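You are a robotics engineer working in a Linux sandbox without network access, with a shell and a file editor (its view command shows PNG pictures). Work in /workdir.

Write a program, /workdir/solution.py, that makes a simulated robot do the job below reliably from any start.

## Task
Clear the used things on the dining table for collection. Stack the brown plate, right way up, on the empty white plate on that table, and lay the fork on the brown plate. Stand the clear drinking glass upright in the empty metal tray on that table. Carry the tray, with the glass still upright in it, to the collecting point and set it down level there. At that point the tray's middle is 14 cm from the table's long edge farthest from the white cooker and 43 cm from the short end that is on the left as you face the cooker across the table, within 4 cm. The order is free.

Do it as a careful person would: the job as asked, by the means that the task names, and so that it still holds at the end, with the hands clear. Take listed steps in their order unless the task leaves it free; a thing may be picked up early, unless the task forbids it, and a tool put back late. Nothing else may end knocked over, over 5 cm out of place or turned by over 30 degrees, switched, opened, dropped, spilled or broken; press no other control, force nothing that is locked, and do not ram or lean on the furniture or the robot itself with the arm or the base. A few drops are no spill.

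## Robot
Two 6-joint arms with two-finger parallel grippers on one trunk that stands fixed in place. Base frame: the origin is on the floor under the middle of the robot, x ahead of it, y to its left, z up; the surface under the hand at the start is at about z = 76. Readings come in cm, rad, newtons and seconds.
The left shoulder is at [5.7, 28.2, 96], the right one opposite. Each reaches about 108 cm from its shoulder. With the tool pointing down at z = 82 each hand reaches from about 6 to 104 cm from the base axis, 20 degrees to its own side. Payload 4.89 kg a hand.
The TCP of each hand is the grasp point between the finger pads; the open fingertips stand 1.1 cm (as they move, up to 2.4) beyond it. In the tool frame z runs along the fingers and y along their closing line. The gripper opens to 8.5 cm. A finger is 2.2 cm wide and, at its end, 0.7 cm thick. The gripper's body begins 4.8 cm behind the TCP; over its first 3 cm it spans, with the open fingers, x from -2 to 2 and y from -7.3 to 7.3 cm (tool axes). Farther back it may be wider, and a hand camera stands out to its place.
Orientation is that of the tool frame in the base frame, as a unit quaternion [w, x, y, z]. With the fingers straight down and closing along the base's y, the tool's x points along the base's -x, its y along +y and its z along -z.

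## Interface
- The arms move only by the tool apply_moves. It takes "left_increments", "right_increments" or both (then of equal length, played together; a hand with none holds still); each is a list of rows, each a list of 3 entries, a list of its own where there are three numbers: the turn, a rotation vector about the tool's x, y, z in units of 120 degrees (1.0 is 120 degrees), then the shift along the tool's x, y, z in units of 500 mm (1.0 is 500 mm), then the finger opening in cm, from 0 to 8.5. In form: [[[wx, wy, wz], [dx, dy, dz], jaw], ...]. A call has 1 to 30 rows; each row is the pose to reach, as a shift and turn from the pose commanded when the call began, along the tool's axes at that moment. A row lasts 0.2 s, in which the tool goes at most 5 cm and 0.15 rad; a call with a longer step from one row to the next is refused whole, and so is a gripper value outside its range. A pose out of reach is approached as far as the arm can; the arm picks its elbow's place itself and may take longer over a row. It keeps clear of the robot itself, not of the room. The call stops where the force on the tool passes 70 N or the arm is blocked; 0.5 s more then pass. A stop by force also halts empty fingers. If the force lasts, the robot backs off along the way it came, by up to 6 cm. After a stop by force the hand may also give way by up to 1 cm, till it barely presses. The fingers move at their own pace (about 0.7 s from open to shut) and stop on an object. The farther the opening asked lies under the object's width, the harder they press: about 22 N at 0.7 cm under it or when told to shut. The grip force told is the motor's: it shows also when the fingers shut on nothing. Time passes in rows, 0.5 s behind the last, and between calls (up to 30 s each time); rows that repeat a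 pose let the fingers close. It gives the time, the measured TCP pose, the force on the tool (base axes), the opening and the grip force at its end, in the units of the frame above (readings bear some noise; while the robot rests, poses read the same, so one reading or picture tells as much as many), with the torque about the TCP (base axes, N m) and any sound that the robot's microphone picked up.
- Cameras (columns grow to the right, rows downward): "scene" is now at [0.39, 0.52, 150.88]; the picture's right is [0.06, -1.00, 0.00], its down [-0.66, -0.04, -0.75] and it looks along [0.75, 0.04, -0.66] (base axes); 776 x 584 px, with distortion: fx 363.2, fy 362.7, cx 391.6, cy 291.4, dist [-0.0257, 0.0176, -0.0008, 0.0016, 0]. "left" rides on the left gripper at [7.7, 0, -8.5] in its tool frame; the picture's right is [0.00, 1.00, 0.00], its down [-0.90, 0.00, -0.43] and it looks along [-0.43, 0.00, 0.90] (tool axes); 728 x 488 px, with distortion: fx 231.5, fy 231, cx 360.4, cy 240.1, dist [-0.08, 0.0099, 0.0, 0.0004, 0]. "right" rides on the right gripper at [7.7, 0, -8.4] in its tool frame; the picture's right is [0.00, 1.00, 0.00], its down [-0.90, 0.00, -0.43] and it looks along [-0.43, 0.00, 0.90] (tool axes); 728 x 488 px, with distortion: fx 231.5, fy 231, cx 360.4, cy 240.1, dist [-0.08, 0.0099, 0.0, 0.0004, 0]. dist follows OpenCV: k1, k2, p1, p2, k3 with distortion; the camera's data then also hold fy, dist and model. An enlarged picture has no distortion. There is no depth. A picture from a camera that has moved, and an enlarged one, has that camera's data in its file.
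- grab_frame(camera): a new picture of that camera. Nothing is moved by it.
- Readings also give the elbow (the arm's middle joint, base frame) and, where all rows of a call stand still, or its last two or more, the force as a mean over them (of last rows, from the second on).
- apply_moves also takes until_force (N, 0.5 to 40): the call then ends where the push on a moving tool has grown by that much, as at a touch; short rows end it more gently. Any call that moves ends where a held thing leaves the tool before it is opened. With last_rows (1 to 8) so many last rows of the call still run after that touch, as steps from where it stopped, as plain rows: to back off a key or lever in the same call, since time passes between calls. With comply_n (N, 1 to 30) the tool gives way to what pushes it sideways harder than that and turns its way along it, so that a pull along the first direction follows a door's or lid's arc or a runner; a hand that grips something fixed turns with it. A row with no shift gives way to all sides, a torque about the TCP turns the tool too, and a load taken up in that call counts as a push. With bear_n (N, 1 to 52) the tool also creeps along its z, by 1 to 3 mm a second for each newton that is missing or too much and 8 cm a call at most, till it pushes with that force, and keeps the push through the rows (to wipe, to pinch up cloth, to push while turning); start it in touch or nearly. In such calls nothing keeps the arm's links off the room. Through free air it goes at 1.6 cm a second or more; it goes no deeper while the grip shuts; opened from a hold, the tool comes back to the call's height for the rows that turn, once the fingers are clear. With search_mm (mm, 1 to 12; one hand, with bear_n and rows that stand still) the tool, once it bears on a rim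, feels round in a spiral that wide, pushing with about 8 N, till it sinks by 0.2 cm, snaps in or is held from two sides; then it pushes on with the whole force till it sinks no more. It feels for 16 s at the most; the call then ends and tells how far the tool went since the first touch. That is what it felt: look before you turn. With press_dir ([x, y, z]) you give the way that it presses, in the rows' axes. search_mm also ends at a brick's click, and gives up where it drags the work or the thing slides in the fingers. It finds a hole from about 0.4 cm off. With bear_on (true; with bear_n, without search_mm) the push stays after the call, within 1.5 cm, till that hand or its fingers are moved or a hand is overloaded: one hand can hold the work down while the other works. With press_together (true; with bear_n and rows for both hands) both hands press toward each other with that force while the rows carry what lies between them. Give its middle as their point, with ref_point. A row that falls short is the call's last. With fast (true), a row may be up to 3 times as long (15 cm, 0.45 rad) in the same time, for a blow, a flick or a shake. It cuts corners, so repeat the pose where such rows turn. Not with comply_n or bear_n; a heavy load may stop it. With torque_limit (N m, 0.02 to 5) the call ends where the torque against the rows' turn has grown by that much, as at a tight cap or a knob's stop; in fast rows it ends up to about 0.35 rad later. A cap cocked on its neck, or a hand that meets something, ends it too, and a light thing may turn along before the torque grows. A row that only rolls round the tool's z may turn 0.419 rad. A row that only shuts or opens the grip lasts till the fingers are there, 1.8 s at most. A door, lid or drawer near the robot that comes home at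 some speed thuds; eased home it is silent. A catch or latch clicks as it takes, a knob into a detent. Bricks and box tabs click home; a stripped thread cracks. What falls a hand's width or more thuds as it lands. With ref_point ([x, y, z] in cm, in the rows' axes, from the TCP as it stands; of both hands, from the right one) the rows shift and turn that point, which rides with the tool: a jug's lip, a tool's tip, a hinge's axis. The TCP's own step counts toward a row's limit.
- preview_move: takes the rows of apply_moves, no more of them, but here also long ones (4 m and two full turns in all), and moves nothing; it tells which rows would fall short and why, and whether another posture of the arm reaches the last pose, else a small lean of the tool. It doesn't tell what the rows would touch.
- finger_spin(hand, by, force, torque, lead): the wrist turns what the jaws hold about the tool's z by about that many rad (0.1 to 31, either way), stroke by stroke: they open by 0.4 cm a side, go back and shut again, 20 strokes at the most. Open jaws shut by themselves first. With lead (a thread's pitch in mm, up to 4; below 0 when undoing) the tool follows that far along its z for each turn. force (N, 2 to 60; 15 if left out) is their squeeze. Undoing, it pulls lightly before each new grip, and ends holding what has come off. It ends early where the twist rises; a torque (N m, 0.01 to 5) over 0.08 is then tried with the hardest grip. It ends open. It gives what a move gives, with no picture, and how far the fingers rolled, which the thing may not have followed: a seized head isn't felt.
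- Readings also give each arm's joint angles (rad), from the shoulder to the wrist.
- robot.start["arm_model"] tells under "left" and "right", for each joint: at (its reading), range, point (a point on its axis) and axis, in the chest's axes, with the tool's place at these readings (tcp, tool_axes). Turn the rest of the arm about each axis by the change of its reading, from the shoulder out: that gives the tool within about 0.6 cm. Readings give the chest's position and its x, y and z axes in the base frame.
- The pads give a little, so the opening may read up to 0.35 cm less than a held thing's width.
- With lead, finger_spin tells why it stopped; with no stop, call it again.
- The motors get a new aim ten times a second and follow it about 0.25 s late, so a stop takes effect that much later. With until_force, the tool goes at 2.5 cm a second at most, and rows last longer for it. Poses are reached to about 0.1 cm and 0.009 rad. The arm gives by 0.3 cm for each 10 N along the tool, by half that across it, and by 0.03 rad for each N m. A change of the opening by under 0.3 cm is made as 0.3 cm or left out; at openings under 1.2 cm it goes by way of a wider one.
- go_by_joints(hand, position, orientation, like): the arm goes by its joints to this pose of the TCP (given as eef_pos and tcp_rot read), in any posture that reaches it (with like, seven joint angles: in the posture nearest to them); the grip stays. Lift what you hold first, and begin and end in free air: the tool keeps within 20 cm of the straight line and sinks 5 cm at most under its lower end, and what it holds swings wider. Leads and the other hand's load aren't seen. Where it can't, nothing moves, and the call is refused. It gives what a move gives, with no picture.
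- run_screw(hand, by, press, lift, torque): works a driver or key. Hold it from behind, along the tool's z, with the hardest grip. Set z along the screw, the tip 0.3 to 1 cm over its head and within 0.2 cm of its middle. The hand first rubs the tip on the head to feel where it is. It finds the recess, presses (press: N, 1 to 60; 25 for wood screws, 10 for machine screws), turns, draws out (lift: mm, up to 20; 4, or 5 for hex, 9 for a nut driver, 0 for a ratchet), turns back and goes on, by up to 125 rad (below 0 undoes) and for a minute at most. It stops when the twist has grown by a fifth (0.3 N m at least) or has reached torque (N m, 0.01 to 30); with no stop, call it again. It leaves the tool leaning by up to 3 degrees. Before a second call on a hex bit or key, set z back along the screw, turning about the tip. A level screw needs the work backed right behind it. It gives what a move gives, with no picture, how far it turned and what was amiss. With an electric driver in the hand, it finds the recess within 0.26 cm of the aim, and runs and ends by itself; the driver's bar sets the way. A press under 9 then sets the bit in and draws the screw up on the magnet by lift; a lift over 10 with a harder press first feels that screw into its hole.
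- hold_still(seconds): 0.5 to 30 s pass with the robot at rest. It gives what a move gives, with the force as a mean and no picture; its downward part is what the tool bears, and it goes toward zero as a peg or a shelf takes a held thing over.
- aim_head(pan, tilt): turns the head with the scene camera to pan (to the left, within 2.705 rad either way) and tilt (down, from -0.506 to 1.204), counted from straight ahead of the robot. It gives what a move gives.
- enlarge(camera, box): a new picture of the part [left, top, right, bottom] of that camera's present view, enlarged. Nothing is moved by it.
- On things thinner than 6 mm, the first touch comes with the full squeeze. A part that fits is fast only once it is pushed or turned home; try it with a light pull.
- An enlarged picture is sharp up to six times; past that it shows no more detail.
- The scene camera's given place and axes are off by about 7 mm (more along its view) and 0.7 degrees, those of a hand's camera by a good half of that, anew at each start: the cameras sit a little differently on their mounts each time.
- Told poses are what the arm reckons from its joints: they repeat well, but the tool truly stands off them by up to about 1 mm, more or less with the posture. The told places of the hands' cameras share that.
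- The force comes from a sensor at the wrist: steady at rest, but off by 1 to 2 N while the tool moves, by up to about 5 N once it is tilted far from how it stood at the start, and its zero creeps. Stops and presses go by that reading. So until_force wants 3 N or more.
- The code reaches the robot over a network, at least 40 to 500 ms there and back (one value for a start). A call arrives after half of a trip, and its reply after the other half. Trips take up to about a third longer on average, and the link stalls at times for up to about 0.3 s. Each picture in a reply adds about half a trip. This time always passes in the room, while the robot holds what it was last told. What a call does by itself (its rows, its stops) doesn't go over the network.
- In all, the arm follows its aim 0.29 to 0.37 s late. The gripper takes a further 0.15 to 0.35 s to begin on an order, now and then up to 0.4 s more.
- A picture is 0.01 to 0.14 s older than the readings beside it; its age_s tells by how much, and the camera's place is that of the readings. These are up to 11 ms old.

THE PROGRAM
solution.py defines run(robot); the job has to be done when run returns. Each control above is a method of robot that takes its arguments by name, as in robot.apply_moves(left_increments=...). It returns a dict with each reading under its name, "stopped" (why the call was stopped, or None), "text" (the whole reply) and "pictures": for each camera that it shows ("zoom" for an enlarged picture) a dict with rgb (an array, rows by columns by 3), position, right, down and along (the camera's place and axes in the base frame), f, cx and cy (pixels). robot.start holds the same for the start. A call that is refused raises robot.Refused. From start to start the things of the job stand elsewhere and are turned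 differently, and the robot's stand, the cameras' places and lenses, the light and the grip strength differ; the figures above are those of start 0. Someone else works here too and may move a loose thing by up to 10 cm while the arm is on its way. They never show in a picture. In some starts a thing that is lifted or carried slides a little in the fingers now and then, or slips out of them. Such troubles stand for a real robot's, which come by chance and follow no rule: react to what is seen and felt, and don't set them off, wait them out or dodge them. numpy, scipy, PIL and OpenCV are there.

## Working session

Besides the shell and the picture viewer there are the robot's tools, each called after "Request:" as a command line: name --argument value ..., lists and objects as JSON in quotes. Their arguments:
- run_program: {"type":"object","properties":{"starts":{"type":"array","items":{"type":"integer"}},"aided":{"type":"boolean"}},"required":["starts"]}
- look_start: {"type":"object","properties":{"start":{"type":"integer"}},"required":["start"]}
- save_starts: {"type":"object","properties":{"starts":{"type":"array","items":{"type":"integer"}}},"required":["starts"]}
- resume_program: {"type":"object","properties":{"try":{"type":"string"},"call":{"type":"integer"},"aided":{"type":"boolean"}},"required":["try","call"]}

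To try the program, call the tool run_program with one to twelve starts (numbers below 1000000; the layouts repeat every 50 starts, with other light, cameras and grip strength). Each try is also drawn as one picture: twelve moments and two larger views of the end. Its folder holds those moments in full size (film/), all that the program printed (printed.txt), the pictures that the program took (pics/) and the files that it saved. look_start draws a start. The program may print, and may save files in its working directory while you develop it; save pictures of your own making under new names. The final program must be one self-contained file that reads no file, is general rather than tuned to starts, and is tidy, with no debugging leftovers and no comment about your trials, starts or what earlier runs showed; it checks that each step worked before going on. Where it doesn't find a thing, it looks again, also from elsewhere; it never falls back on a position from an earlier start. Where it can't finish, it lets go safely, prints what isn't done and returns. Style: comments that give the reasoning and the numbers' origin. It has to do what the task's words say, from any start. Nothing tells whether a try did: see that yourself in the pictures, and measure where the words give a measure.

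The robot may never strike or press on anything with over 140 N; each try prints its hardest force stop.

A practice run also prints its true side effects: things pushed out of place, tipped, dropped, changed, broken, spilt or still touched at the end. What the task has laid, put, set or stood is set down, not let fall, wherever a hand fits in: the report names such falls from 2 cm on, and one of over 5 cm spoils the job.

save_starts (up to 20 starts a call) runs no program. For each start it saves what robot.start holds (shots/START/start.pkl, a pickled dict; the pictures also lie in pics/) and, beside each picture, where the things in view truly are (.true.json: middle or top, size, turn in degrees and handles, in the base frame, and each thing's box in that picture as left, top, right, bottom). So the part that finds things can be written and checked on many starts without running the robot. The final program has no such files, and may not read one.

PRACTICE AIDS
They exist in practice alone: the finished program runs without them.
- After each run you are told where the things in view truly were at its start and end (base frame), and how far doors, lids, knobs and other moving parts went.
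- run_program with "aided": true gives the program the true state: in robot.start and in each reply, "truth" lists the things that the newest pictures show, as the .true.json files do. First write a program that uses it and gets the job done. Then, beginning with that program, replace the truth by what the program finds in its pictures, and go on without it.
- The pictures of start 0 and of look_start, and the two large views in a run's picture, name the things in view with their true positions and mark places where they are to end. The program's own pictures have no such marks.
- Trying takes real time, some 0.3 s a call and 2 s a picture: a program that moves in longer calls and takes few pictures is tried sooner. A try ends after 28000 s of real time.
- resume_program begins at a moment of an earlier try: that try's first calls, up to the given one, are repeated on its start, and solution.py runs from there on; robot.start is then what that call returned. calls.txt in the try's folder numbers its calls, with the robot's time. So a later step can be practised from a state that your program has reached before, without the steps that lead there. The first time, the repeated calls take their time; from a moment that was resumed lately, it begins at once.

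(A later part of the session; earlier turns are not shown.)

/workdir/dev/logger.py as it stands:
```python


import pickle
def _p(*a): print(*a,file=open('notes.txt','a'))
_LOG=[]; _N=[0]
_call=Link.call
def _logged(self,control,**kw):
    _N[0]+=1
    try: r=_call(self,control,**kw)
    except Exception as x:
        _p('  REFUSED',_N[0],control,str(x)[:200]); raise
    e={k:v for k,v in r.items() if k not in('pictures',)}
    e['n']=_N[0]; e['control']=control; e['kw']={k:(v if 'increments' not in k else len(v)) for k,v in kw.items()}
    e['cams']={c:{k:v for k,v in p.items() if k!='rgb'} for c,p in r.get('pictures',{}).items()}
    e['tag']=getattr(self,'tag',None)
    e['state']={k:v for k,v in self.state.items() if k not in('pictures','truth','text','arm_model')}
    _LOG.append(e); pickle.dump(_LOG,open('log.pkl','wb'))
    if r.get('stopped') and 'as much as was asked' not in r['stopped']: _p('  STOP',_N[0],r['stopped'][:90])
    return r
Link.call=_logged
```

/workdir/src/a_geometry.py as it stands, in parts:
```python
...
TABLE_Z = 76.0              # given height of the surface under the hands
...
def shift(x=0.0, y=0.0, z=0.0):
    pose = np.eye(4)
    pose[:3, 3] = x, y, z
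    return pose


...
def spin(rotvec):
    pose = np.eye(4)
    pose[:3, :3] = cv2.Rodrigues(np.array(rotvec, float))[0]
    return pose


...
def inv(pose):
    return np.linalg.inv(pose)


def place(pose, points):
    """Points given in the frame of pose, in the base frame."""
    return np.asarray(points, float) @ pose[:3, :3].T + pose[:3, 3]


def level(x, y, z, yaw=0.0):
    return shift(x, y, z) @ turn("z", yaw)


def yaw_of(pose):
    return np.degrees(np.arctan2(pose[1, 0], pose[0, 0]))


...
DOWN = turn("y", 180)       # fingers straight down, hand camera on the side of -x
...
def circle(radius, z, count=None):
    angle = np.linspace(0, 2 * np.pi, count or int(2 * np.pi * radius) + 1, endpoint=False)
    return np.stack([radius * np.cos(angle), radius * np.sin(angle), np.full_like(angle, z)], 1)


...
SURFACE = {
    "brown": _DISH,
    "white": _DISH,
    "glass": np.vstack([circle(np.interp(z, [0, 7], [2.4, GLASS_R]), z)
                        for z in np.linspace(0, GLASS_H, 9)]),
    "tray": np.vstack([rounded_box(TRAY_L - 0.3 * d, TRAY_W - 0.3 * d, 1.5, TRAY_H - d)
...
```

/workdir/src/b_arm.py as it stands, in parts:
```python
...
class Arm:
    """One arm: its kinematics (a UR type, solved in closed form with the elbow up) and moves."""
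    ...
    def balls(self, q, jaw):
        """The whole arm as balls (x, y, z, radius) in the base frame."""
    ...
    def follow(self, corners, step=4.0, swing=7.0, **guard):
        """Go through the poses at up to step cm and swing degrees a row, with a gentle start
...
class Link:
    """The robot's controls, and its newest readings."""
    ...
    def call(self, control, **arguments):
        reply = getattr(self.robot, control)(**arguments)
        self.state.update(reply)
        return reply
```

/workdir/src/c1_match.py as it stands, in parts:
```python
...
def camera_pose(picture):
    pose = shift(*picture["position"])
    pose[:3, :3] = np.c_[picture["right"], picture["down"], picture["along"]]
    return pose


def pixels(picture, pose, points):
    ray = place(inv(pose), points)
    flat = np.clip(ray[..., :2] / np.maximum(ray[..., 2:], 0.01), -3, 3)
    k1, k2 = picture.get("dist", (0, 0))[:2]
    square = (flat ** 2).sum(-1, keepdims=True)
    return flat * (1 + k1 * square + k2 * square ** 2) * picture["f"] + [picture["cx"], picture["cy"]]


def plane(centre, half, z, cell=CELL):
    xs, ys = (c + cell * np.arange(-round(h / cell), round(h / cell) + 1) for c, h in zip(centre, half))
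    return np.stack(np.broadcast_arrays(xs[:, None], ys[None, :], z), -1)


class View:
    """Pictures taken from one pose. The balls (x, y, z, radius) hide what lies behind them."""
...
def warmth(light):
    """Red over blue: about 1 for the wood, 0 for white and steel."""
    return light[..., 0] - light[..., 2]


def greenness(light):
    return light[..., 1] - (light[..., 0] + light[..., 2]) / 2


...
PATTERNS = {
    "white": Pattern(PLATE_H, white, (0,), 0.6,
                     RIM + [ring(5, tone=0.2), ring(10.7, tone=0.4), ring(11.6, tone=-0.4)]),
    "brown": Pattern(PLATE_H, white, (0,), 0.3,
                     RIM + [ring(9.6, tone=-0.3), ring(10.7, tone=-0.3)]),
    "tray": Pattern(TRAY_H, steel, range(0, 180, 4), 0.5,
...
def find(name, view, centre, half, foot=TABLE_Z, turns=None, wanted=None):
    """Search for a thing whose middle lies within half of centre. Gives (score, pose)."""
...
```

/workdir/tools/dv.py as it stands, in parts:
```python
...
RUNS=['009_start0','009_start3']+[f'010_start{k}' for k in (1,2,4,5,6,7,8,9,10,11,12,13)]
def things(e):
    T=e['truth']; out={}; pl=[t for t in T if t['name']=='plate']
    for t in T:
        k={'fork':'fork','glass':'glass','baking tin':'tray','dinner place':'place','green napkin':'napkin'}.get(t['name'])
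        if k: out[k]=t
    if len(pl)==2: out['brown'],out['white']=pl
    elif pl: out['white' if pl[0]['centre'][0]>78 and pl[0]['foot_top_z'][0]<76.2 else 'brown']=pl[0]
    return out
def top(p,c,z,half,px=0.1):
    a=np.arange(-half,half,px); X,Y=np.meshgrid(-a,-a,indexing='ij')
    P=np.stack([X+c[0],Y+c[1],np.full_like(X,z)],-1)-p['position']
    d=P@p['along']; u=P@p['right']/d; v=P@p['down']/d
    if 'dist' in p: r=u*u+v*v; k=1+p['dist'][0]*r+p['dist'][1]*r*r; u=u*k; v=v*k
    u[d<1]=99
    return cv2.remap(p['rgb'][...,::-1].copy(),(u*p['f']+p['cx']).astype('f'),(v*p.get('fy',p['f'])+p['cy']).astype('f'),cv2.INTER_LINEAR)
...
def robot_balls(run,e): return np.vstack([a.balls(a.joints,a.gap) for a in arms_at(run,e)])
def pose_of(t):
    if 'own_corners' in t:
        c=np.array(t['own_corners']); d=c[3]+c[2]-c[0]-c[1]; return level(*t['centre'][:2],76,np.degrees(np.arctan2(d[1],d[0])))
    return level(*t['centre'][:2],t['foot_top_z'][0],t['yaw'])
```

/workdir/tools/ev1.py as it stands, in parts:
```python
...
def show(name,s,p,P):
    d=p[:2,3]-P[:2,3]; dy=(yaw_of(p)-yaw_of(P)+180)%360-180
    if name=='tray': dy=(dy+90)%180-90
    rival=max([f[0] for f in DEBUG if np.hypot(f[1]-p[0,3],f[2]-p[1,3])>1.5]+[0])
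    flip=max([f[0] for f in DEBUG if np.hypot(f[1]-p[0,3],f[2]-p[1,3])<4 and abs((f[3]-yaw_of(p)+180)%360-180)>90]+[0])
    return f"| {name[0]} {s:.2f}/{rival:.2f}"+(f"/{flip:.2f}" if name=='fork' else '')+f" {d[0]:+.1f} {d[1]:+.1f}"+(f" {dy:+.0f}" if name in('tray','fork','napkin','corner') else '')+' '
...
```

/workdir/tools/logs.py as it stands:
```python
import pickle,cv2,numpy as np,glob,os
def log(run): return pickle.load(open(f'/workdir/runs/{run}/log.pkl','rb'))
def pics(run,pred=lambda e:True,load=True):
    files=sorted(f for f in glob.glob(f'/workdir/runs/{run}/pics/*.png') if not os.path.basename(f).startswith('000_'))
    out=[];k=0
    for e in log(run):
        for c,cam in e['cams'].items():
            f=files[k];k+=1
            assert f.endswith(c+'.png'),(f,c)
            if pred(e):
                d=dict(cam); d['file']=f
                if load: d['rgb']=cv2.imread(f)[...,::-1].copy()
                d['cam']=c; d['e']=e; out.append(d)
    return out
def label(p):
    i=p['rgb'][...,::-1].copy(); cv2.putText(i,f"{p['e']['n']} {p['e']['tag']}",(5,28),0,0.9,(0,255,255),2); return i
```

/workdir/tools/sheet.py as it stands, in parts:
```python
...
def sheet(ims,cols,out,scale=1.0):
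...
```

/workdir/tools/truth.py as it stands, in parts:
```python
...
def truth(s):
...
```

```bash
cd /workdir && cat > src/c2_eyes.py <<'E'


def standing_things(view, corner):
    """Points in what else stands on the table: the mug, the basket, the jug and the bowl, which
    are red, straw or blue. Each is taken to reach as high as its outline allows, up to 15 cm."""
    middle, half, cell = place(corner, (42, -65, 0)), (40, 63), 0.5
    points = plane(middle, half, TABLE_Z, cell)
    light, _ = view.top(points)
    smooth = cv2.GaussianBlur(light, (0, 0), 1.5)
    straw = (greenness(smooth) > 0.045) & (warmth(smooth) > 0.25)
    red = (greenness(light) < -0.16) & (light[..., 0] > 4.4)
    filled = np.zeros(points.shape[:2], np.uint8)
    for mask in (straw, red, warmth(light) < -0.25):
        mask = cv2.morphologyEx(mask.astype(np.uint8), cv2.MORPH_OPEN, np.ones((4, 4)))
        for outline in cv2.findContours(mask, cv2.RETR_EXTERNAL, cv2.CHAIN_APPROX_SIMPLE)[0]:
            if cv2.contourArea(outline) * cell ** 2 > 20:
                cv2.fillConvexPoly(filled, cv2.convexHull(outline), 1)
    camera, columns, found = view.pose[:3, 3], points[::2, ::2][filled[::2, ::2] > 0], []
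    for height in range(16):
        shadow = camera + (columns - camera) * (camera[2] - TABLE_Z) / (camera[2] - TABLE_Z - height)
        at = ((shadow - points[0, 0])[:, :2] / cell).T
        columns = columns[map_coordinates(filled, at, order=0, mode="nearest") > 0]
        found.append(columns + [0, 0, height])
    return np.vstack(found)


class Eyes:
    """Keeps the world: the pose of each thing that has been seen, the table's near left
    "corner", and points in the "others" things on the table."""

    def __init__(self, link, arms):
        self.link, self.arms = link, {arm.side: arm for arm in arms}
        self.lens = dict(link.state["pictures"])
        self.mount = {side: inv(arm.pose) @ camera_pose(self.lens[side]) for side, arm in self.arms.items()}
        self.head_error = np.eye(4)

    def aim(self, pan=0.0, tilt=0.8):
        self.link.call("aim_head", pan=pan, tilt=tilt)
        self.lens["scene"] = self.link.call("grab_frame", camera="scene")["pictures"]["scene"]

    def look(self, camera, *regions):
        """A view made of enlarged pictures of regions (middle, half extent) of the table."""
        lens = self.lens[camera]
        told = self.arms[camera].pose @ self.mount[camera] if camera in self.arms else camera_pose(lens)
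        pictures = []
        for centre, half in regions:
            corners = [(centre[0] + i * half[0], centre[1] + j * half[1], TABLE_Z + z)
                       for i, j, z in product((-1, 1), (-1, 1), (0, 5))]
            at = np.clip(pixels(lens, told, corners), 0, lens["rgb"].shape[1::-1])
            box = np.r_[at.min(0), at.max(0)].astype(int).tolist()
            pictures.append(self.link.call("enlarge", camera=camera, box=box)["pictures"]["zoom"])
        pose = camera_pose(pictures[0]) @ (np.eye(4) if camera in self.arms else self.head_error)
        return View(pictures, pose, np.vstack([arm.balls(arm.joints, arm.gap) for arm in self.arms.values()]))


def hiding(view, world, names):
    """The view with those things masked too."""
    points = [place(world[name], SURFACE[name]) for name in names if name in world]
    return View(view.pictures, view.pose, np.vstack([view.balls] + [np.c_[p, np.full(len(p), 0.7)] for p in points]))


def head_error(view, pairs):
    """The small move of the head camera that brings things from where it sees them to where the
    hand cameras do. Those are good to about 0.4 cm on the table, and the head camera's mount
    to 0.4 cm and 0.4 degrees on each axis."""
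    rays, targets = place(inv(view.pose), [a for a, _ in pairs]), np.array([b for _, b in pairs])

    def error(six):
        return shift(*six[:3]) @ spin(np.radians(six[3:]))

    def misfit(six):
        pose = view.pose @ error(six)
        along = rays @ pose[:3, :3].T
        hits = pose[:3, 3] + along * (targets[:, 2:] - pose[2, 3]) / along[:, 2:]
        return np.r_[(hits - targets)[:, :2].ravel(), six] / 0.4

    return error(least_squares(misfit, np.zeros(6), loss="soft_l1", f_scale=2).x)
E
cat > tools/ev4.py <<'E'
import time,glob
__name__='x'
exec(open('/workdir/tools/ev1.py').read()); exec(open('/workdir/src/c2_eyes.py').read())
for c in sys.argv[3:]: exec(c)
RS=sorted(os.path.basename(d) for d in glob.glob('/workdir/runs/02[78]_*'))[int(sys.argv[1])::int(sys.argv[2])]
for r in RS:
    P=pics(r); e=P[1]['e']; B=robot_balls(r,e); T={}
    for p in P[1:]: T.update(things(p['e']))
    from truth import truth
    t=truth(int(r[9:])%50); T['brown'],T['white']=t['brown'],t['white']
    o=np.array(T['place']['top'][:2])-[65,30]; W={k:pose_of(v) for k,v in T.items() if k!='place'}; W['corner']=level(48+o[0],65+o[1],76)
    V=View(P[1:4],camera_pose(P[1]),B); H=[View([p],camera_pose(p),B) for p in P[4:7]]
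    s,c=find('corner',H[0],np.array([50,62.]),(14,16)); out=r[9:]+show('corner',s,c,W['corner'])
    w={}
    for n in ('brown','tray','fork'): w[n]=find(n,hiding(V,w,['brown','tray']),np.array([72,0.]),(25,45))[1]
    pairs=[]
    for h,ns in ((H[1],('brown','fork')),(H[2],('tray','fork'))):
        for n in ns:
            s,p=find(n,hiding(h,{},[]),w[n][:2,3],(4,4),turns=None if n=='brown' else yaw_of(w[n])+np.array([-3,0,3])); out+=show(n,s,p,W[n])
            z=(0,0,PATTERNS[n].height); pairs.append((place(w[n],z),place(p,z)))
    V.pose=V.pose@head_error(V,pairs); out+='\n   '; w={}
    for n in ('brown','white','tray','glass','napkin','fork'):
        s,w[n]=find(n,hiding(V,w,dict(white=['brown'],napkin=['tray'],fork=['tray','brown','white','glass']).get(n,[])),np.array([72,-5.]),(25,52)); out+=show(n,s,w[n],W[n])
    print(out,flush=True)
    O=standing_things(V,c); L,_=V.top(plane((85,0),(45,70),76,0.25)); im=(np.exp(L)-12)[...,::-1].clip(0,255).astype('u1').copy()
    for x,y,z in O: cv2.circle(im,(int((y+70)*4),int((x-40)*4)),1,(0,int(255-(z-76)*17),int((z-76)*17)),-1)
    cv2.imwrite(f'view/o_{r[9:]}.png',im[::-1,::-1])
E
(python3 tools/ev4.py 0 2 > /tmp/a.txt & python3 tools/ev4.py 1 2 > /tmp/b.txt; wait); cat /tmp/a.txt /tmp/b.txt; python3 -c "
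exec(open('tools/dv.py').read()); import glob
sheet([cv2.imread(f) for f in sorted(glob.glob('view/o_*.png'))[:12]],3,'view/a.png',0.9)"
```

```text
114| c 1.33/0.70 +0.4 -0.4 -0 | b 0.66/0.11 +0.0 -0.0 | f 0.75/0.38/0.00 -0.1 +0.3 -0 | t 0.89/0.48 -0.1 -0.4 +0 | f 0.93/0.05/0.00 -0.3 -0.7 -0 
   | b 0.71/0.19 +0.0 -0.1 | w 1.29/0.34 +0.2 -0.1 | t 0.93/0.50 -0.2 -0.3 -0 | g 1.28/0.49 -0.2 -0.4 | n 0.70/0.54 -0.5 -0.2 -1 | f 1.07/0.65/0.77 -0.2 -0.2 -0 
116| c 1.10/0.69 +0.3 +0.4 -0 | b 0.70/0.10 -0.2 +0.7 | f 0.87/0.61/0.00 -0.2 +1.6 -3 | t 1.03/0.51 -0.1 -0.1 +1 | f 0.76/0.04/0.00 -0.7 -0.6 +1 
   | b 0.70/0.29 -0.4 +0.2 | w 1.49/0.29 -0.6 +0.3 | t 0.85/0.49 -0.0 +0.7 +1 | g 1.17/0.37 -0.4 +0.6 | n 0.70/0.54 +0.1 +0.9 -0 | f 1.03/0.67/0.70 -0.3 +0.5 +0 
118| c 1.37/1.01 +0.1 -0.2 -0 | b 0.77/0.11 -0.2 +0.2 | f 0.83/0.72/0.00 +0.2 +0.6 +3 | t 0.83/0.43 -0.3 +0.1 -0 | f 0.42/0.28/0.00 -0.2 +0.1 +1 
   | b 0.71/0.24 -0.2 +0.0 | w 1.44/0.33 -0.1 +0.1 | t 0.95/0.51 -0.3 +0.3 -1 | g 1.31/0.49 -0.3 +0.1 | n 0.73/0.33 -0.4 +0.6 -0 | f 0.93/0.61/0.60 -0.0 +0.1 -1 
120| c 1.22/0.69 -0.1 -0.3 -1 | b 0.53/0.14 -0.3 -0.3 | f 0.78/0.65/0.00 -0.1 +0.2 +3 | t 1.04/0.62 -0.4 -0.2 -0 | f 0.74/0.41/0.00 -0.2 -0.6 +0 
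   | b 0.58/0.18 +0.0 -0.1 | w 1.31/0.41 +0.5 -0.4 | t 0.98/0.58 -0.7 -0.1 -1 | g 0.92/0.48 -0.2 -0.6 | n 0.74/0.44 -1.3 +0.3 -1 | f 0.88/0.63/0.65 -0.1 -0.1 -1 
122| c 1.21/0.68 +0.3 -1.0 -0 | b 0.58/0.06 -0.3 +0.0 | f 0.79/0.05/0.00 -0.5 +0.5 +0 | t 0.92/0.38 +0.1 +0.4 -0 | f 0.78/0.04/0.00 +0.2 -0.4 +2 
   | b 0.64/0.27 -0.4 -0.2 | w 1.46/0.45 -0.9 -0.3 | t 0.96/0.58 +0.3 +0.1 +1 | g 1.03/0.50 -0.3 +0.2 | n 0.72/0.41 +0.6 -0.1 -0 | f 1.08/0.65/0.73 -0.1 +0.1 +0 
124| c 1.17/0.71 +0.2 -0.4 +0 | b 0.66/0.12 +0.2 -0.5 | f 0.87/0.02/0.00 +0.1 -0.2 +0 | t 0.96/0.56 +0.1 -0.1 -0 | f 0.78/0.56/0.00 +0.5 -0.2 -3 
   | b 0.70/0.25 -0.0 -0.3 | w 1.45/0.37 +0.1 -0.5 | t 0.90/0.69 -0.0 -0.2 -1 | g 1.30/0.56 +0.1 -0.4 | n 0.74/0.37 -0.0 -0.4 -1 | f 0.98/0.66/0.65 +0.1 -0.2 -0 
126| c 1.23/0.69 -0.1 -0.1 -1 | b 0.62/0.09 -0.4 +0.1 | f 0.73/0.06/0.00 -0.1 +0.9 +6 | t 0.85/0.51 +0.3 -0.0 +0 | f 0.82/0.13/0.00 +0.5 +0.1 +0 
   | b 0.71/0.25 -0.1 +0.1 | w 1.45/0.37 -0.2 +0.2 | t 0.90/0.65 +0.1 +0.5 +0 | g 1.19/0.37 -0.0 +0.3 | n 0.76/0.14 +0.3 +0.6 -1 | f 0.81/0.75/0.62 +0.2 +0.2 +1 
115| c 1.36/0.72 -0.3 -0.2 +0 | b 0.63/0.09 -0.3 -0.1 | f 0.80/0.06/0.00 -0.3 +0.2 -3 | t 0.91/0.52 -0.3 +0.3 -0 | f 0.98/0.09/0.00 -0.5 +0.1 +0 
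   | b 0.68/0.24 -0.1 -0.1 | w 1.44/0.37 -0.1 -0.2 | t 0.98/0.52 -0.4 +0.2 -0 | g 1.28/0.38 -0.2 -0.1 | n 0.66/0.46 -0.6 +0.5 -2 | f 1.12/0.54/0.76 -0.4 +0.1 -0 
117| c 1.32/0.71 +0.3 +0.2 -0 | b 0.62/0.09 -0.1 -0.1 | f 0.71/0.59/0.00 -0.0 -0.7 -2 | t 0.84/0.59 -0.0 +0.5 -1 | f 0.69/0.45/0.00 +0.4 +1.1 -1 
   | b 0.61/0.17 +0.0 +0.5 | w 1.21/0.37 +0.4 +0.6 | t 0.83/0.51 +0.1 -0.0 +0 | g 1.06/0.48 +0.7 +0.3 | n 0.69/0.48 +0.4 -0.5 -0 | f 0.96/0.68/0.62 -0.1 +0.3 -0 
119| c 1.23/0.72 +0.5 -0.3 +1 | b 0.45/0.00 +0.6 +0.5 | f 0.50/0.37/0.00 +0.0 +0.7 +4 | t 1.04/0.58 +0.1 +0.3 -1 | f 0.65/0.07/0.00 +0.1 +0.1 -0 
   | b 0.57/0.19 +0.2 +0.4 | w 1.35/0.42 +0.4 +0.5 | t 0.78/0.57 +0.4 +0.4 -1 | g 0.88/0.52 +0.6 +0.4 | n 0.70/0.55 +0.2 +0.3 -1 | f 0.64/0.53/0.62 +0.0 +0.4 +2 
121| c 1.34/0.71 +0.5 -0.4 +0 | b 0.69/0.12 +0.2 +0.5 | f 0.88/0.10/0.00 -0.2 +0.9 -1 | t 1.00/0.63 -0.4 +0.2 +0 | f 0.72/0.61/0.00 -0.3 -0.3 -1 
   | b 0.69/0.20 -0.2 +0.5 | w 1.31/0.35 -0.0 +0.6 | t 0.82/0.65 -0.2 +0.1 +0 | g 1.43/0.46 +0.0 +0.2 | n 0.71/0.47 -0.4 -0.1 -1 | f 1.06/0.62/0.72 -0.2 +0.3 -0 
123| c 1.24/0.69 -0.0 -0.6 -0 | b 0.62/0.11 +0.1 -0.5 | f 0.59/0.58/0.00 +0.8 -1.1 -1 | t 0.65/0.35 -0.3 -0.6 +1 | f 0.66/0.55/0.00 -0.2 -1.4 +1 
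   | b 0.74/0.20 +0.4 -0.9 | w 1.40/0.36 +0.6 -1.4 | t 0.96/0.53 -0.4 -1.1 -1 | g 1.31/0.39 +0.2 -1.3 | n 0.72/0.44 -0.9 -0.9 -2 | f 0.89/0.70/0.56 +0.2 -0.7 -1 
125| c 1.24/0.71 -0.1 +0.3 +0 | b 0.57/0.10 +0.2 +1.3 | f 0.68/0.35/0.00 -0.2 +1.9 +0 | t 0.99/0.59 -0.1 -0.3 -0 | f 0.90/0.48/0.00 -0.1 -1.1 -2 
   | b 0.67/0.24 -0.0 +0.2 | w 1.44/0.40 +0.1 +0.1 | t 0.89/0.52 -0.0 +0.2 -1 | g 1.16/0.52 +0.2 +0.1 | n 0.72/0.51 -0.1 +0.2 -1 | f 1.09/0.67/0.74 -0.0 +0.2 -0 
127| c 1.25/0.67 +0.1 -0.6 +0 | b 0.68/0.09 -0.1 +0.3 | f 0.61/0.53/0.00 -0.2 +1.0 +2 | t 0.95/0.50 -0.2 -0.1 +0 | f 0.65/0.43/0.00 -0.4 -0.4 -1 
   | b 0.66/0.24 -0.3 -0.2 | w 1.44/0.39 -0.6 -0.1 | t 1.03/0.63 -0.2 +0.3 +1 | g 1.40/0.47 -0.3 +0.1 | n 0.75/0.46 +0.0 +0.6 -0 | f 1.09/0.75/0.69 -0.2 +0.2 +1 
```

View /workdir/view/a.png

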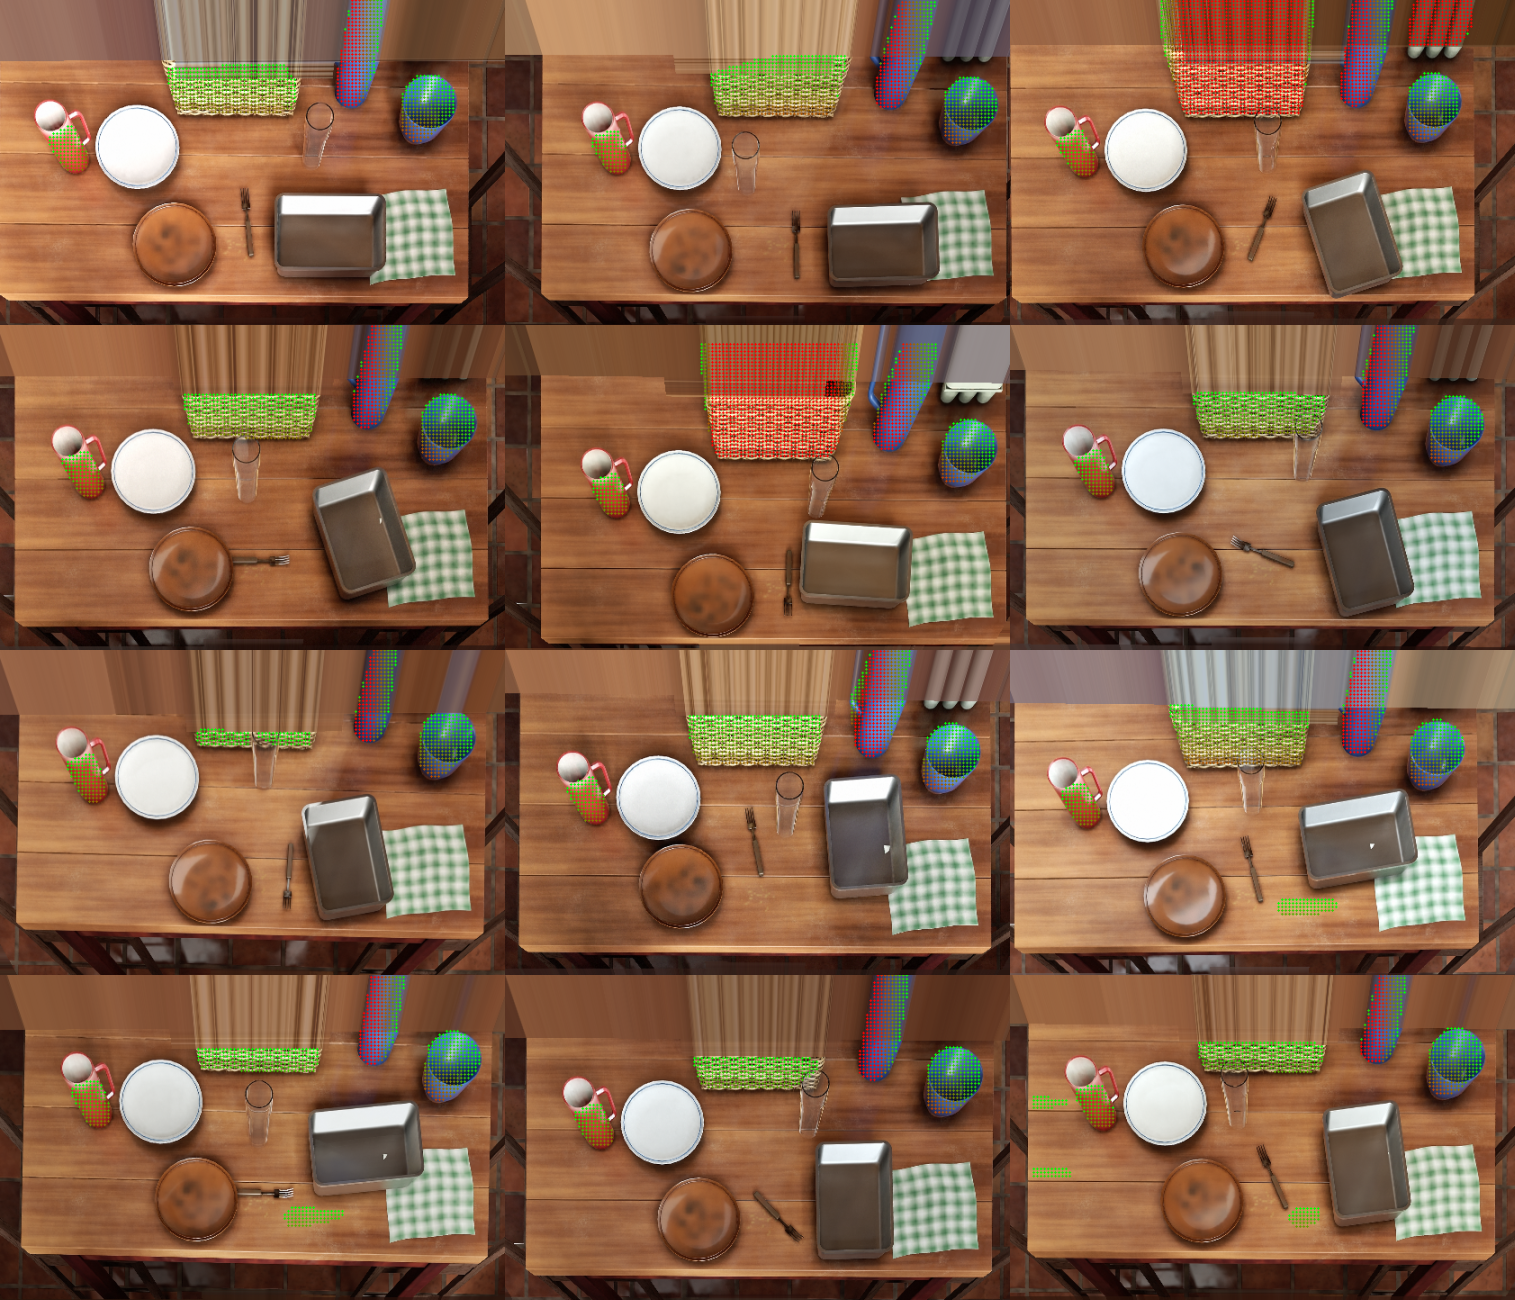

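```bash
cd /workdir && cat > tools/ev5.py <<'E'
__name__='x'
exec(open('/workdir/tools/ev1.py').read()); exec(open('/workdir/src/c2_eyes.py').read())
for r in RUNS[int(sys.argv[1])::int(sys.argv[2])]:
    out=r[9:]; seen=set(); T={}
    for p in pics(r):
        tag=p['e']['tag'] or ''; T.update(things(p['e']))
        if ':' in tag and tag.split(':')[1] in('hover','near') and tag not in seen and not tag.startswith('brown'):
            seen.add(tag); n=tag.split(':')[0]; W={k:pose_of(v) for k,v in T.items() if k!='place'}
            V=View([p],camera_pose(p),robot_balls(r,p['e']))
            if n=='fork': V=hiding(V,W,['tray','brown','white','glass'])
            s,q=find(n,V,W[n][:2,3],(11,11)); out+=show(n,s,q,W[n])
    print(out,flush=True)
E
(python3 tools/ev5.py 0 2 > /tmp/a.txt & python3 tools/ev5.py 1 2 > /tmp/b.txt; wait); cat /tmp/a.txt /tmp/b.txt
```

```text
0| g 0.84/0.34 +0.2 -0.5 | g 0.81/0.46 +0.2 -0.3 | f 0.89/0.59/0.64 -0.1 +0.2 +0 | f 0.93/0.73/0.63 +0.1 +0.3 +1 | t 0.91/0.68 -0.3 +0.4 +0 | t 0.71/0.49 +0.4 +0.5 -0 
1| g 1.01/0.27 -0.3 -0.2 | g 0.72/0.48 -0.5 -0.1 | f 0.92/0.58/0.68 -0.1 +0.0 -0 | f 0.91/0.61/0.69 +0.1 +0.0 -0 | t 0.85/0.66 -0.1 -0.0 -0 | t 0.65/0.61 +0.1 -0.1 +0 
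4| g 0.72/0.43 -0.7 +0.5 | g 0.47/0.46 -0.9 +0.6 | f 0.83/0.52/0.67 -0.5 +0.2 +1 | f 0.83/0.75/0.74 -0.4 +0.4 +2 | t 0.68/0.57 +0.6 +0.3 -0 | t 0.59/0.55 +0.9 +1.3 -1 
6| g 1.11/0.28 +0.0 -0.4 | g 1.01/0.39 +0.0 -0.4 | f 0.85/0.58/0.66 +0.5 +0.5 -1 | f 0.94/0.58/0.79 +0.4 +0.5 -1 | t 0.73/0.54 -0.5 +0.2 -0 | t 0.66/0.44 -0.5 +0.1 +0 
8| g 0.65/0.26 +0.1 +0.4 | g 0.51/0.40 -0.0 +0.0 | f 0.90/0.71/0.71 +0.4 -0.7 -2 | f 0.95/0.79/0.81 +0.4 -0.7 -2 | t 1.01/0.73 +0.8 +0.2 -0 | t 0.93/0.76 +0.7 +0.3 -1 
10| g 1.12/0.23 -0.3 +0.1 | g 1.07/0.46 -0.4 +0.1 | f 0.96/0.62/0.77 -0.3 -0.0 -1 | f 0.86/0.72/0.80 -0.1 +0.1 +2 | t 1.01/0.72 -0.2 -0.1 +0 | t 0.90/0.65 -0.3 -0.1 +0 
12| g 0.88/0.24 -0.1 -0.2 | g 0.79/0.37 -0.2 -0.3 | f 0.83/0.65/0.65 +0.1 +0.2 +1 | f 0.83/0.68/0.68 +0.3 +0.2 -1 | t 0.93/0.68 +0.2 +0.1 +1 | t 0.86/0.74 +0.1 +0.1 +0 
3| g 1.00/0.21 +0.0 +0.0 | g 1.08/0.49 -0.0 -0.0 | f 0.86/0.62/0.78 +0.6 +0.0 -0 | f 0.93/0.67/0.85 +0.4 +0.0 -1 | t 0.99/0.72 -0.2 +0.2 +0 | t 0.88/0.73 -0.2 +0.2 -0 
2| g 1.11/0.26 +0.1 -0.0 | g 1.15/0.44 +0.0 +0.0 | f 1.03/0.63/0.72 +0.3 -0.3 +0 | f 1.02/0.70/0.74 +0.4 -0.4 -0 | t 0.97/0.76 +0.3 -0.3 +0 | t 0.83/0.69 +0.4 -0.1 +0 
5| g 1.04/0.20 -0.6 -0.2 | g 1.04/0.42 -0.5 -0.3 | f 0.93/0.58/0.56 +0.2 +0.1 +1 | f 0.95/0.68/0.74 +0.3 +0.0 +1 | t 0.96/0.73 -0.8 -0.3 +0 | t 0.84/0.74 -0.1 -0.2 +0 
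7| g 0.95/0.21 +0.1 -0.1 | g 1.04/0.43 -0.1 -0.0 | f 0.73/0.65/0.65 -0.1 -0.1 -0 | f 0.77/0.64/0.63 -0.1 -0.0 +1 | t 0.99/0.75 +0.1 -0.1 -1 | t 0.91/0.62 -0.0 -0.1 -0 
9| g 0.98/0.23 -0.0 +0.4 | g 1.11/0.42 -0.1 +0.4 | f 0.65/0.43/0.60 +0.3 -0.1 +1 | f 0.77/0.54/0.61 +0.3 -0.0 -1 | t 1.03/0.73 -0.3 +0.2 +1 | t 0.96/0.66 -0.4 +0.2 +1 
11| g 0.90/0.20 -0.6 -0.1 | g 1.12/0.48 -0.5 -0.1 | f 0.84/0.56/0.57 -0.1 -0.6 -1 | f 0.92/0.70/0.66 +0.1 -0.5 -1 | t 0.98/0.76 -0.6 -0.4 +0 | t 0.92/0.76 -0.5 -0.4 +0 
13| g 0.90/0.34 +0.2 +0.0 | g 1.03/0.26 +0.2 +0.0 | f 0.76/0.51/0.61 +0.1 -0.1 -1 | f 0.76/0.50/0.59 -0.1 -0.3 +0 | t 1.04/0.71 +0.1 +0.1 +0 | t 1.01/0.84 -0.0 +0.0 +0 
```

```bash
cd /workdir && cat > dev/d1.py <<'E'
def run(robot):
    link=Link(robot); arms=[Arm(link,'left'),Arm(link,'right')]; eyes=Eyes(link,arms)
    for a in arms: a.follow([shift(58,46*a.sign,112)@DOWN])
    for a in arms:
        link.tag='station'
        for x,y,h in ((70,14,0),(68,10,90),(66,12,0),(68,14,-90)):
            a.follow([level(x,(y+(8 if a.sign<0 else 0))*a.sign,107,h*a.sign)@DOWN])
            if x!=66: link.call('grab_frame',camera=a.side)
        a.follow([shift(58,46*a.sign,112)@DOWN])
    link.tag='survey'; eyes.aim()
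    eyes.look('scene',*[((73,y),(30,23)) for y in (44,0,-44)])
    link.tag='park'; eyes.look('left',((58,58),(20,22)))
E
cat src/a_geometry.py src/b_arm.py src/c1_match.py src/c2_eyes.py dev/logger.py dev/d1.py > solution.py
```

```text
(no output)
```

Request:
run_program --starts '[4,8,119,123,125,128,129,130]' --aided true

```text
start 4: the program ran to its end; ended at 42 s after 24 calls; force stops 0; side effects: none; picture: runs/029_start4/film.png
truly, at the start (base frame, cm): plate middle [65.0, 21.0, 77.4], turned -90.0 degrees; plate middle [91.0, 31.0, 77.4], turned -90.0 degrees; fork middle [69.1, 2.5, 76.4], turned 159.0 degrees; glass middle [93.8, 9.3, 80.7], turned -99.0 degrees; baking tin middle [78.6, -24.9, 78.3], turned 171.0 degrees; dinner place top [70.0, 35.0, 76.0], turned -90.0 degrees; mug middle [90.8, 47.5, 80.6], turned -60.0 degrees; green napkin middle [70.2, -43.1, 76.1], its own corners [[56.3, -32.5, 76.1], [59.2, -56.2, 76.1], [83.2, -53.5, 76.1], [80.3, -29.8, 76.6]], 100% lying open
truly, at the end (base frame, cm): plate middle [65.0, 21.0, 77.4], turned -90.0 degrees; plate middle [91.0, 31.0, 77.4], turned -90.0 degrees; fork middle [69.1, 2.5, 76.4], turned 159.0 degrees; glass middle [93.8, 9.3, 80.7], turned -99.0 degrees; baking tin middle [78.6, -24.9, 78.3], turned 171.0 degrees; dinner place top [70.0, 35.0, 76.0], turned -90.0 degrees; green napkin middle [70.2, -43.1, 76.1], its own corners [[56.3, -32.5, 76.1], [59.2, -56.2, 76.1], [83.2, -53.5, 76.1], [80.3, -29.8, 76.6]], 100% lying open

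start 8: the program ran to its end; ended at 42 s after 24 calls; force stops 0; side effects: none; picture: runs/029_start8/film.png
truly, at the start (base frame, cm): plate middle [60.0, 16.0, 77.4], turned -90.0 degrees; plate middle [86.0, 26.0, 77.4], turned -90.0 degrees; fork middle [74.8, -6.2, 76.4], turned -88.0 degrees; glass middle [87.7, -13.8, 80.7], turned 115.0 degrees; baking tin middle [72.1, -29.7, 78.3], turned 2.0 degrees; dinner place top [65.0, 30.0, 76.0], turned -90.0 degrees; mug middle [85.8, 42.5, 80.6], turned -60.0 degrees
truly, at the end (base frame, cm): plate middle [60.0, 16.0, 77.4], turned -90.0 degrees; plate middle [86.0, 26.0, 77.4], turned -90.0 degrees; fork middle [74.8, -6.2, 76.4], turned -88.0 degrees; glass middle [87.7, -13.8, 80.7], turned 115.0 degrees; baking tin middle [72.1, -29.7, 78.3], turned 2.0 degrees; dinner place top [65.0, 30.0, 76.0], turned -90.0 degrees; green napkin middle [65.2, -48.1, 76.1], its own corners [[51.3, -37.4, 76.1], [54.2, -61.2, 76.1], [78.2, -58.5, 76.1], [75.3, -34.8, 76.6]], 100% lying open; mug middle [85.8, 42.5, 80.6], turned -60.0 degrees

start 119: the program ran to its end; ended at 48 s after 24 calls; force stops 0; side effects: none; picture: runs/029_start119/film.png
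truly, at the start (base frame, cm): plate middle [58.5, 21.5, 77.4], turned -175.0 degrees; plate middle [86.0, 26.0, 77.4], turned -90.0 degrees; fork middle [66.0, -0.6, 76.4], turned 69.0 degrees; glass middle [88.4, -11.5, 80.7], turned -55.0 degrees; baking tin middle [63.4, -27.2, 78.3], turned -165.0 degrees; dinner place top [65.0, 30.0, 76.0], turned -90.0 degrees; green napkin middle [65.2, -48.1, 76.1], its own corners [[51.3, -37.5, 76.0], [54.2, -61.2, 76.1], [78.2, -58.5, 76.1], [75.3, -34.8, 76.6]], 100% lying open
truly, at the end (base frame, cm): plate middle [58.5, 21.5, 77.4], turned -175.0 degrees; plate middle [86.0, 26.0, 77.4], turned -90.0 degrees; fork middle [66.0, -0.6, 76.4], turned 69.0 degrees; glass middle [88.4, -11.5, 80.7], turned -55.0 degrees; baking tin middle [63.4, -27.2, 78.3], turned -165.0 degrees; dinner place top [65.0, 30.0, 76.0], turned -90.0 degrees; green napkin middle [65.2, -48.1, 76.1], its own corners [[51.3, -37.5, 76.0], [54.2, -61.2, 76.1], [78.2, -58.5, 76.1], [75.3, -34.8, 76.6]], 100% lying open; mug middle [85.8, 42.5, 80.6], turned -60.0 degrees

start 123: the program ran to its end; ended at 45 s after 24 calls; force stops 0; side effects: none; picture: runs/029_start123/film.png
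truly, at the start (base frame, cm): plate middle [65.0, 16.0, 77.4], turned -90.0 degrees; plate middle [91.0, 26.0, 77.4], turned -90.0 degrees; fork middle [69.0, -1.1, 76.4], turned -90.0 degrees; glass middle [84.4, -0.3, 80.7], turned 159.0 degrees; baking tin middle [78.8, -28.5, 78.3], turned 97.0 degrees; dinner place top [70.0, 30.0, 76.0], turned -90.0 degrees; green napkin middle [70.2, -48.1, 76.1], its own corners [[56.3, -37.5, 76.1], [59.2, -61.2, 76.1], [83.2, -58.5, 76.1], [80.3, -34.8, 76.6]], 100% lying open; mug middle [90.8, 42.5, 80.6], turned -60.0 degrees; bowl middle [99.0, -50.0, 79.1], turned -90.0 degrees
truly, at the end (base frame, cm): plate middle [65.0, 16.0, 77.4], turned -90.0 degrees; plate middle [91.0, 26.0, 77.4], turned -90.0 degrees; fork middle [69.0, -1.1, 76.4], turned -90.0 degrees; glass middle [84.4, -0.3, 80.7], turned 159.0 degrees; baking tin middle [78.8, -28.5, 78.3], turned 97.0 degrees; dinner place top [70.0, 30.0, 76.0], turned -90.0 degrees; green napkin middle [70.2, -48.1, 76.1], its own corners [[56.3, -37.5, 76.1], [59.2, -61.2, 76.1], [83.2, -58.5, 76.1], [80.3, -34.8, 76.6]], 100% lying open

start 125: the program ran to its end; ended at 45 s after 24 calls; force stops 0; side effects: none; picture: runs/029_start125/film.png
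truly, at the start (base frame, cm): plate middle [65.0, 16.0, 77.4], turned -90.0 degrees; plate middle [91.0, 26.0, 77.4], turned -90.0 degrees; fork middle [73.3, -3.2, 76.4], turned 24.0 degrees; glass middle [89.5, 6.7, 80.7], turned 21.0 degrees; baking tin middle [74.2, -27.4, 78.3], turned -172.0 degrees; dinner place top [70.0, 30.0, 76.0], turned -90.0 degrees; mug middle [90.8, 42.5, 80.6], turned -60.0 degrees
truly, at the end (base frame, cm): plate middle [65.0, 16.0, 77.4], turned -90.0 degrees; plate middle [91.0, 26.0, 77.4], turned -90.0 degrees; fork middle [73.3, -3.2, 76.4], turned 24.0 degrees; glass middle [89.5, 6.7, 80.7], turned 21.0 degrees; baking tin middle [74.2, -27.4, 78.3], turned -172.0 degrees; dinner place top [70.0, 30.0, 76.0], turned -90.0 degrees; green napkin middle [70.2, -48.1, 76.1], its own corners [[56.3, -37.5, 76.1], [59.2, -61.2, 76.1], [83.2, -58.5, 76.1], [80.3, -34.8, 76.5]], 100% lying open

start 128: the program ran to its end; ended at 49 s after 24 calls; force stops 0; side effects: none; picture: runs/029_start128/film.png
truly, at the start (base frame, cm): plate middle [63.2, 17.4, 77.4], turned -156.0 degrees; plate middle [91.0, 21.0, 77.4], turned -90.0 degrees; fork middle [72.1, -7.9, 76.4], turned 18.0 degrees; glass middle [87.4, -8.3, 80.7], turned -115.0 degrees; baking tin middle [81.5, -32.7, 78.3], turned -173.0 degrees; dinner place top [70.0, 25.0, 76.0], turned -90.0 degrees; green napkin middle [70.2, -53.1, 76.1], its own corners [[56.3, -42.5, 76.1], [59.2, -66.2, 76.1], [83.2, -63.5, 76.1], [80.3, -39.8, 76.6]], 100% lying open
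truly, at the end (base frame, cm): plate middle [63.2, 17.4, 77.4], turned -156.0 degrees; plate middle [91.0, 21.0, 77.4], turned -90.0 degrees; fork middle [72.1, -7.9, 76.4], turned 18.0 degrees; glass middle [87.4, -8.3, 80.7], turned -115.0 degrees; baking tin middle [81.5, -32.7, 78.3], turned -173.0 degrees; dinner place top [70.0, 25.0, 76.0], turned -90.0 degrees; green napkin middle [70.2, -53.1, 76.1], its own corners [[56.3, -42.5, 76.1], [59.2, -66.2, 76.1], [83.2, -63.5, 76.1], [80.3, -39.8, 76.6]], 100% lying open

start 129: the program ran to its end; ended at 45 s after 24 calls; force stops 0; side effects: none; picture: runs/029_start129/film.png
truly, at the start (base frame, cm): plate middle [66.3, 16.3, 77.4], turned -180.0 degrees; plate middle [91.0, 21.0, 77.4], turned -90.0 degrees; fork middle [74.9, -6.3, 76.4], turned -173.0 degrees; glass middle [88.8, 1.8, 80.7], turned 109.0 degrees; baking tin middle [78.9, -27.0, 78.2], turned -168.0 degrees; dinner place top [70.0, 25.0, 76.0], turned -90.0 degrees; green napkin middle [70.2, -53.1, 76.1], its own corners [[56.3, -42.5, 76.1], [59.2, -66.2, 76.1], [83.2, -63.5, 76.1], [80.3, -39.8, 76.6]], 100% lying open
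truly, at the end (base frame, cm): plate middle [66.3, 16.3, 77.4], turned -180.0 degrees; plate middle [91.0, 21.0, 77.4], turned -90.0 degrees; fork middle [74.9, -6.3, 76.4], turned -173.0 degrees; glass middle [88.8, 1.8, 80.7], turned 109.0 degrees; baking tin middle [78.9, -27.0, 78.2], turned -168.0 degrees; dinner place top [70.0, 25.0, 76.0], turned -90.0 degrees; green napkin middle [70.2, -53.1, 76.1], its own corners [[56.3, -42.5, 76.1], [59.2, -66.2, 76.1], [83.2, -63.5, 76.1], [80.3, -39.8, 76.6]], 100% lying open

start 130: the program ran to its end; ended at 45 s after 24 calls; force stops 0; side effects: none; picture: runs/029_start130/film.png
truly, at the start (base frame, cm): plate middle [59.6, 14.5, 77.4], turned -168.0 degrees; plate middle [86.0, 31.0, 77.4], turned -90.0 degrees; fork middle [65.6, -3.1, 76.4], turned -11.0 degrees; glass middle [86.0, 5.7, 80.7], turned -139.0 degrees; baking tin middle [68.9, -29.5, 78.3], turned -7.0 degrees; dinner place top [65.0, 35.0, 76.0], turned -90.0 degrees; mug middle [85.8, 47.5, 80.6], turned -60.0 degrees; green napkin middle [65.2, -43.1, 76.1], its own corners [[51.3, -32.4, 76.1], [54.2, -56.2, 76.1], [78.2, -53.5, 76.1], [75.3, -29.8, 76.6]], 100% lying open
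truly, at the end (base frame, cm): plate middle [59.6, 14.5, 77.4], turned -168.0 degrees; plate middle [86.0, 31.0, 77.4], turned -90.0 degrees; fork middle [65.6, -3.1, 76.4], turned -11.0 degrees; glass middle [86.0, 5.7, 80.7], turned -139.0 degrees; baking tin middle [68.9, -29.5, 78.3], turned -7.0 degrees; dinner place top [65.0, 35.0, 76.0], turned -90.0 degrees; green napkin middle [65.2, -43.1, 76.1], its own corners [[51.3, -32.4, 76.1], [54.2, -56.2, 76.1], [78.2, -53.5, 76.1], [75.3, -29.8, 76.6]], 100% lying open; mug middle [85.8, 47.5, 80.6], turned -60.0 degrees
```

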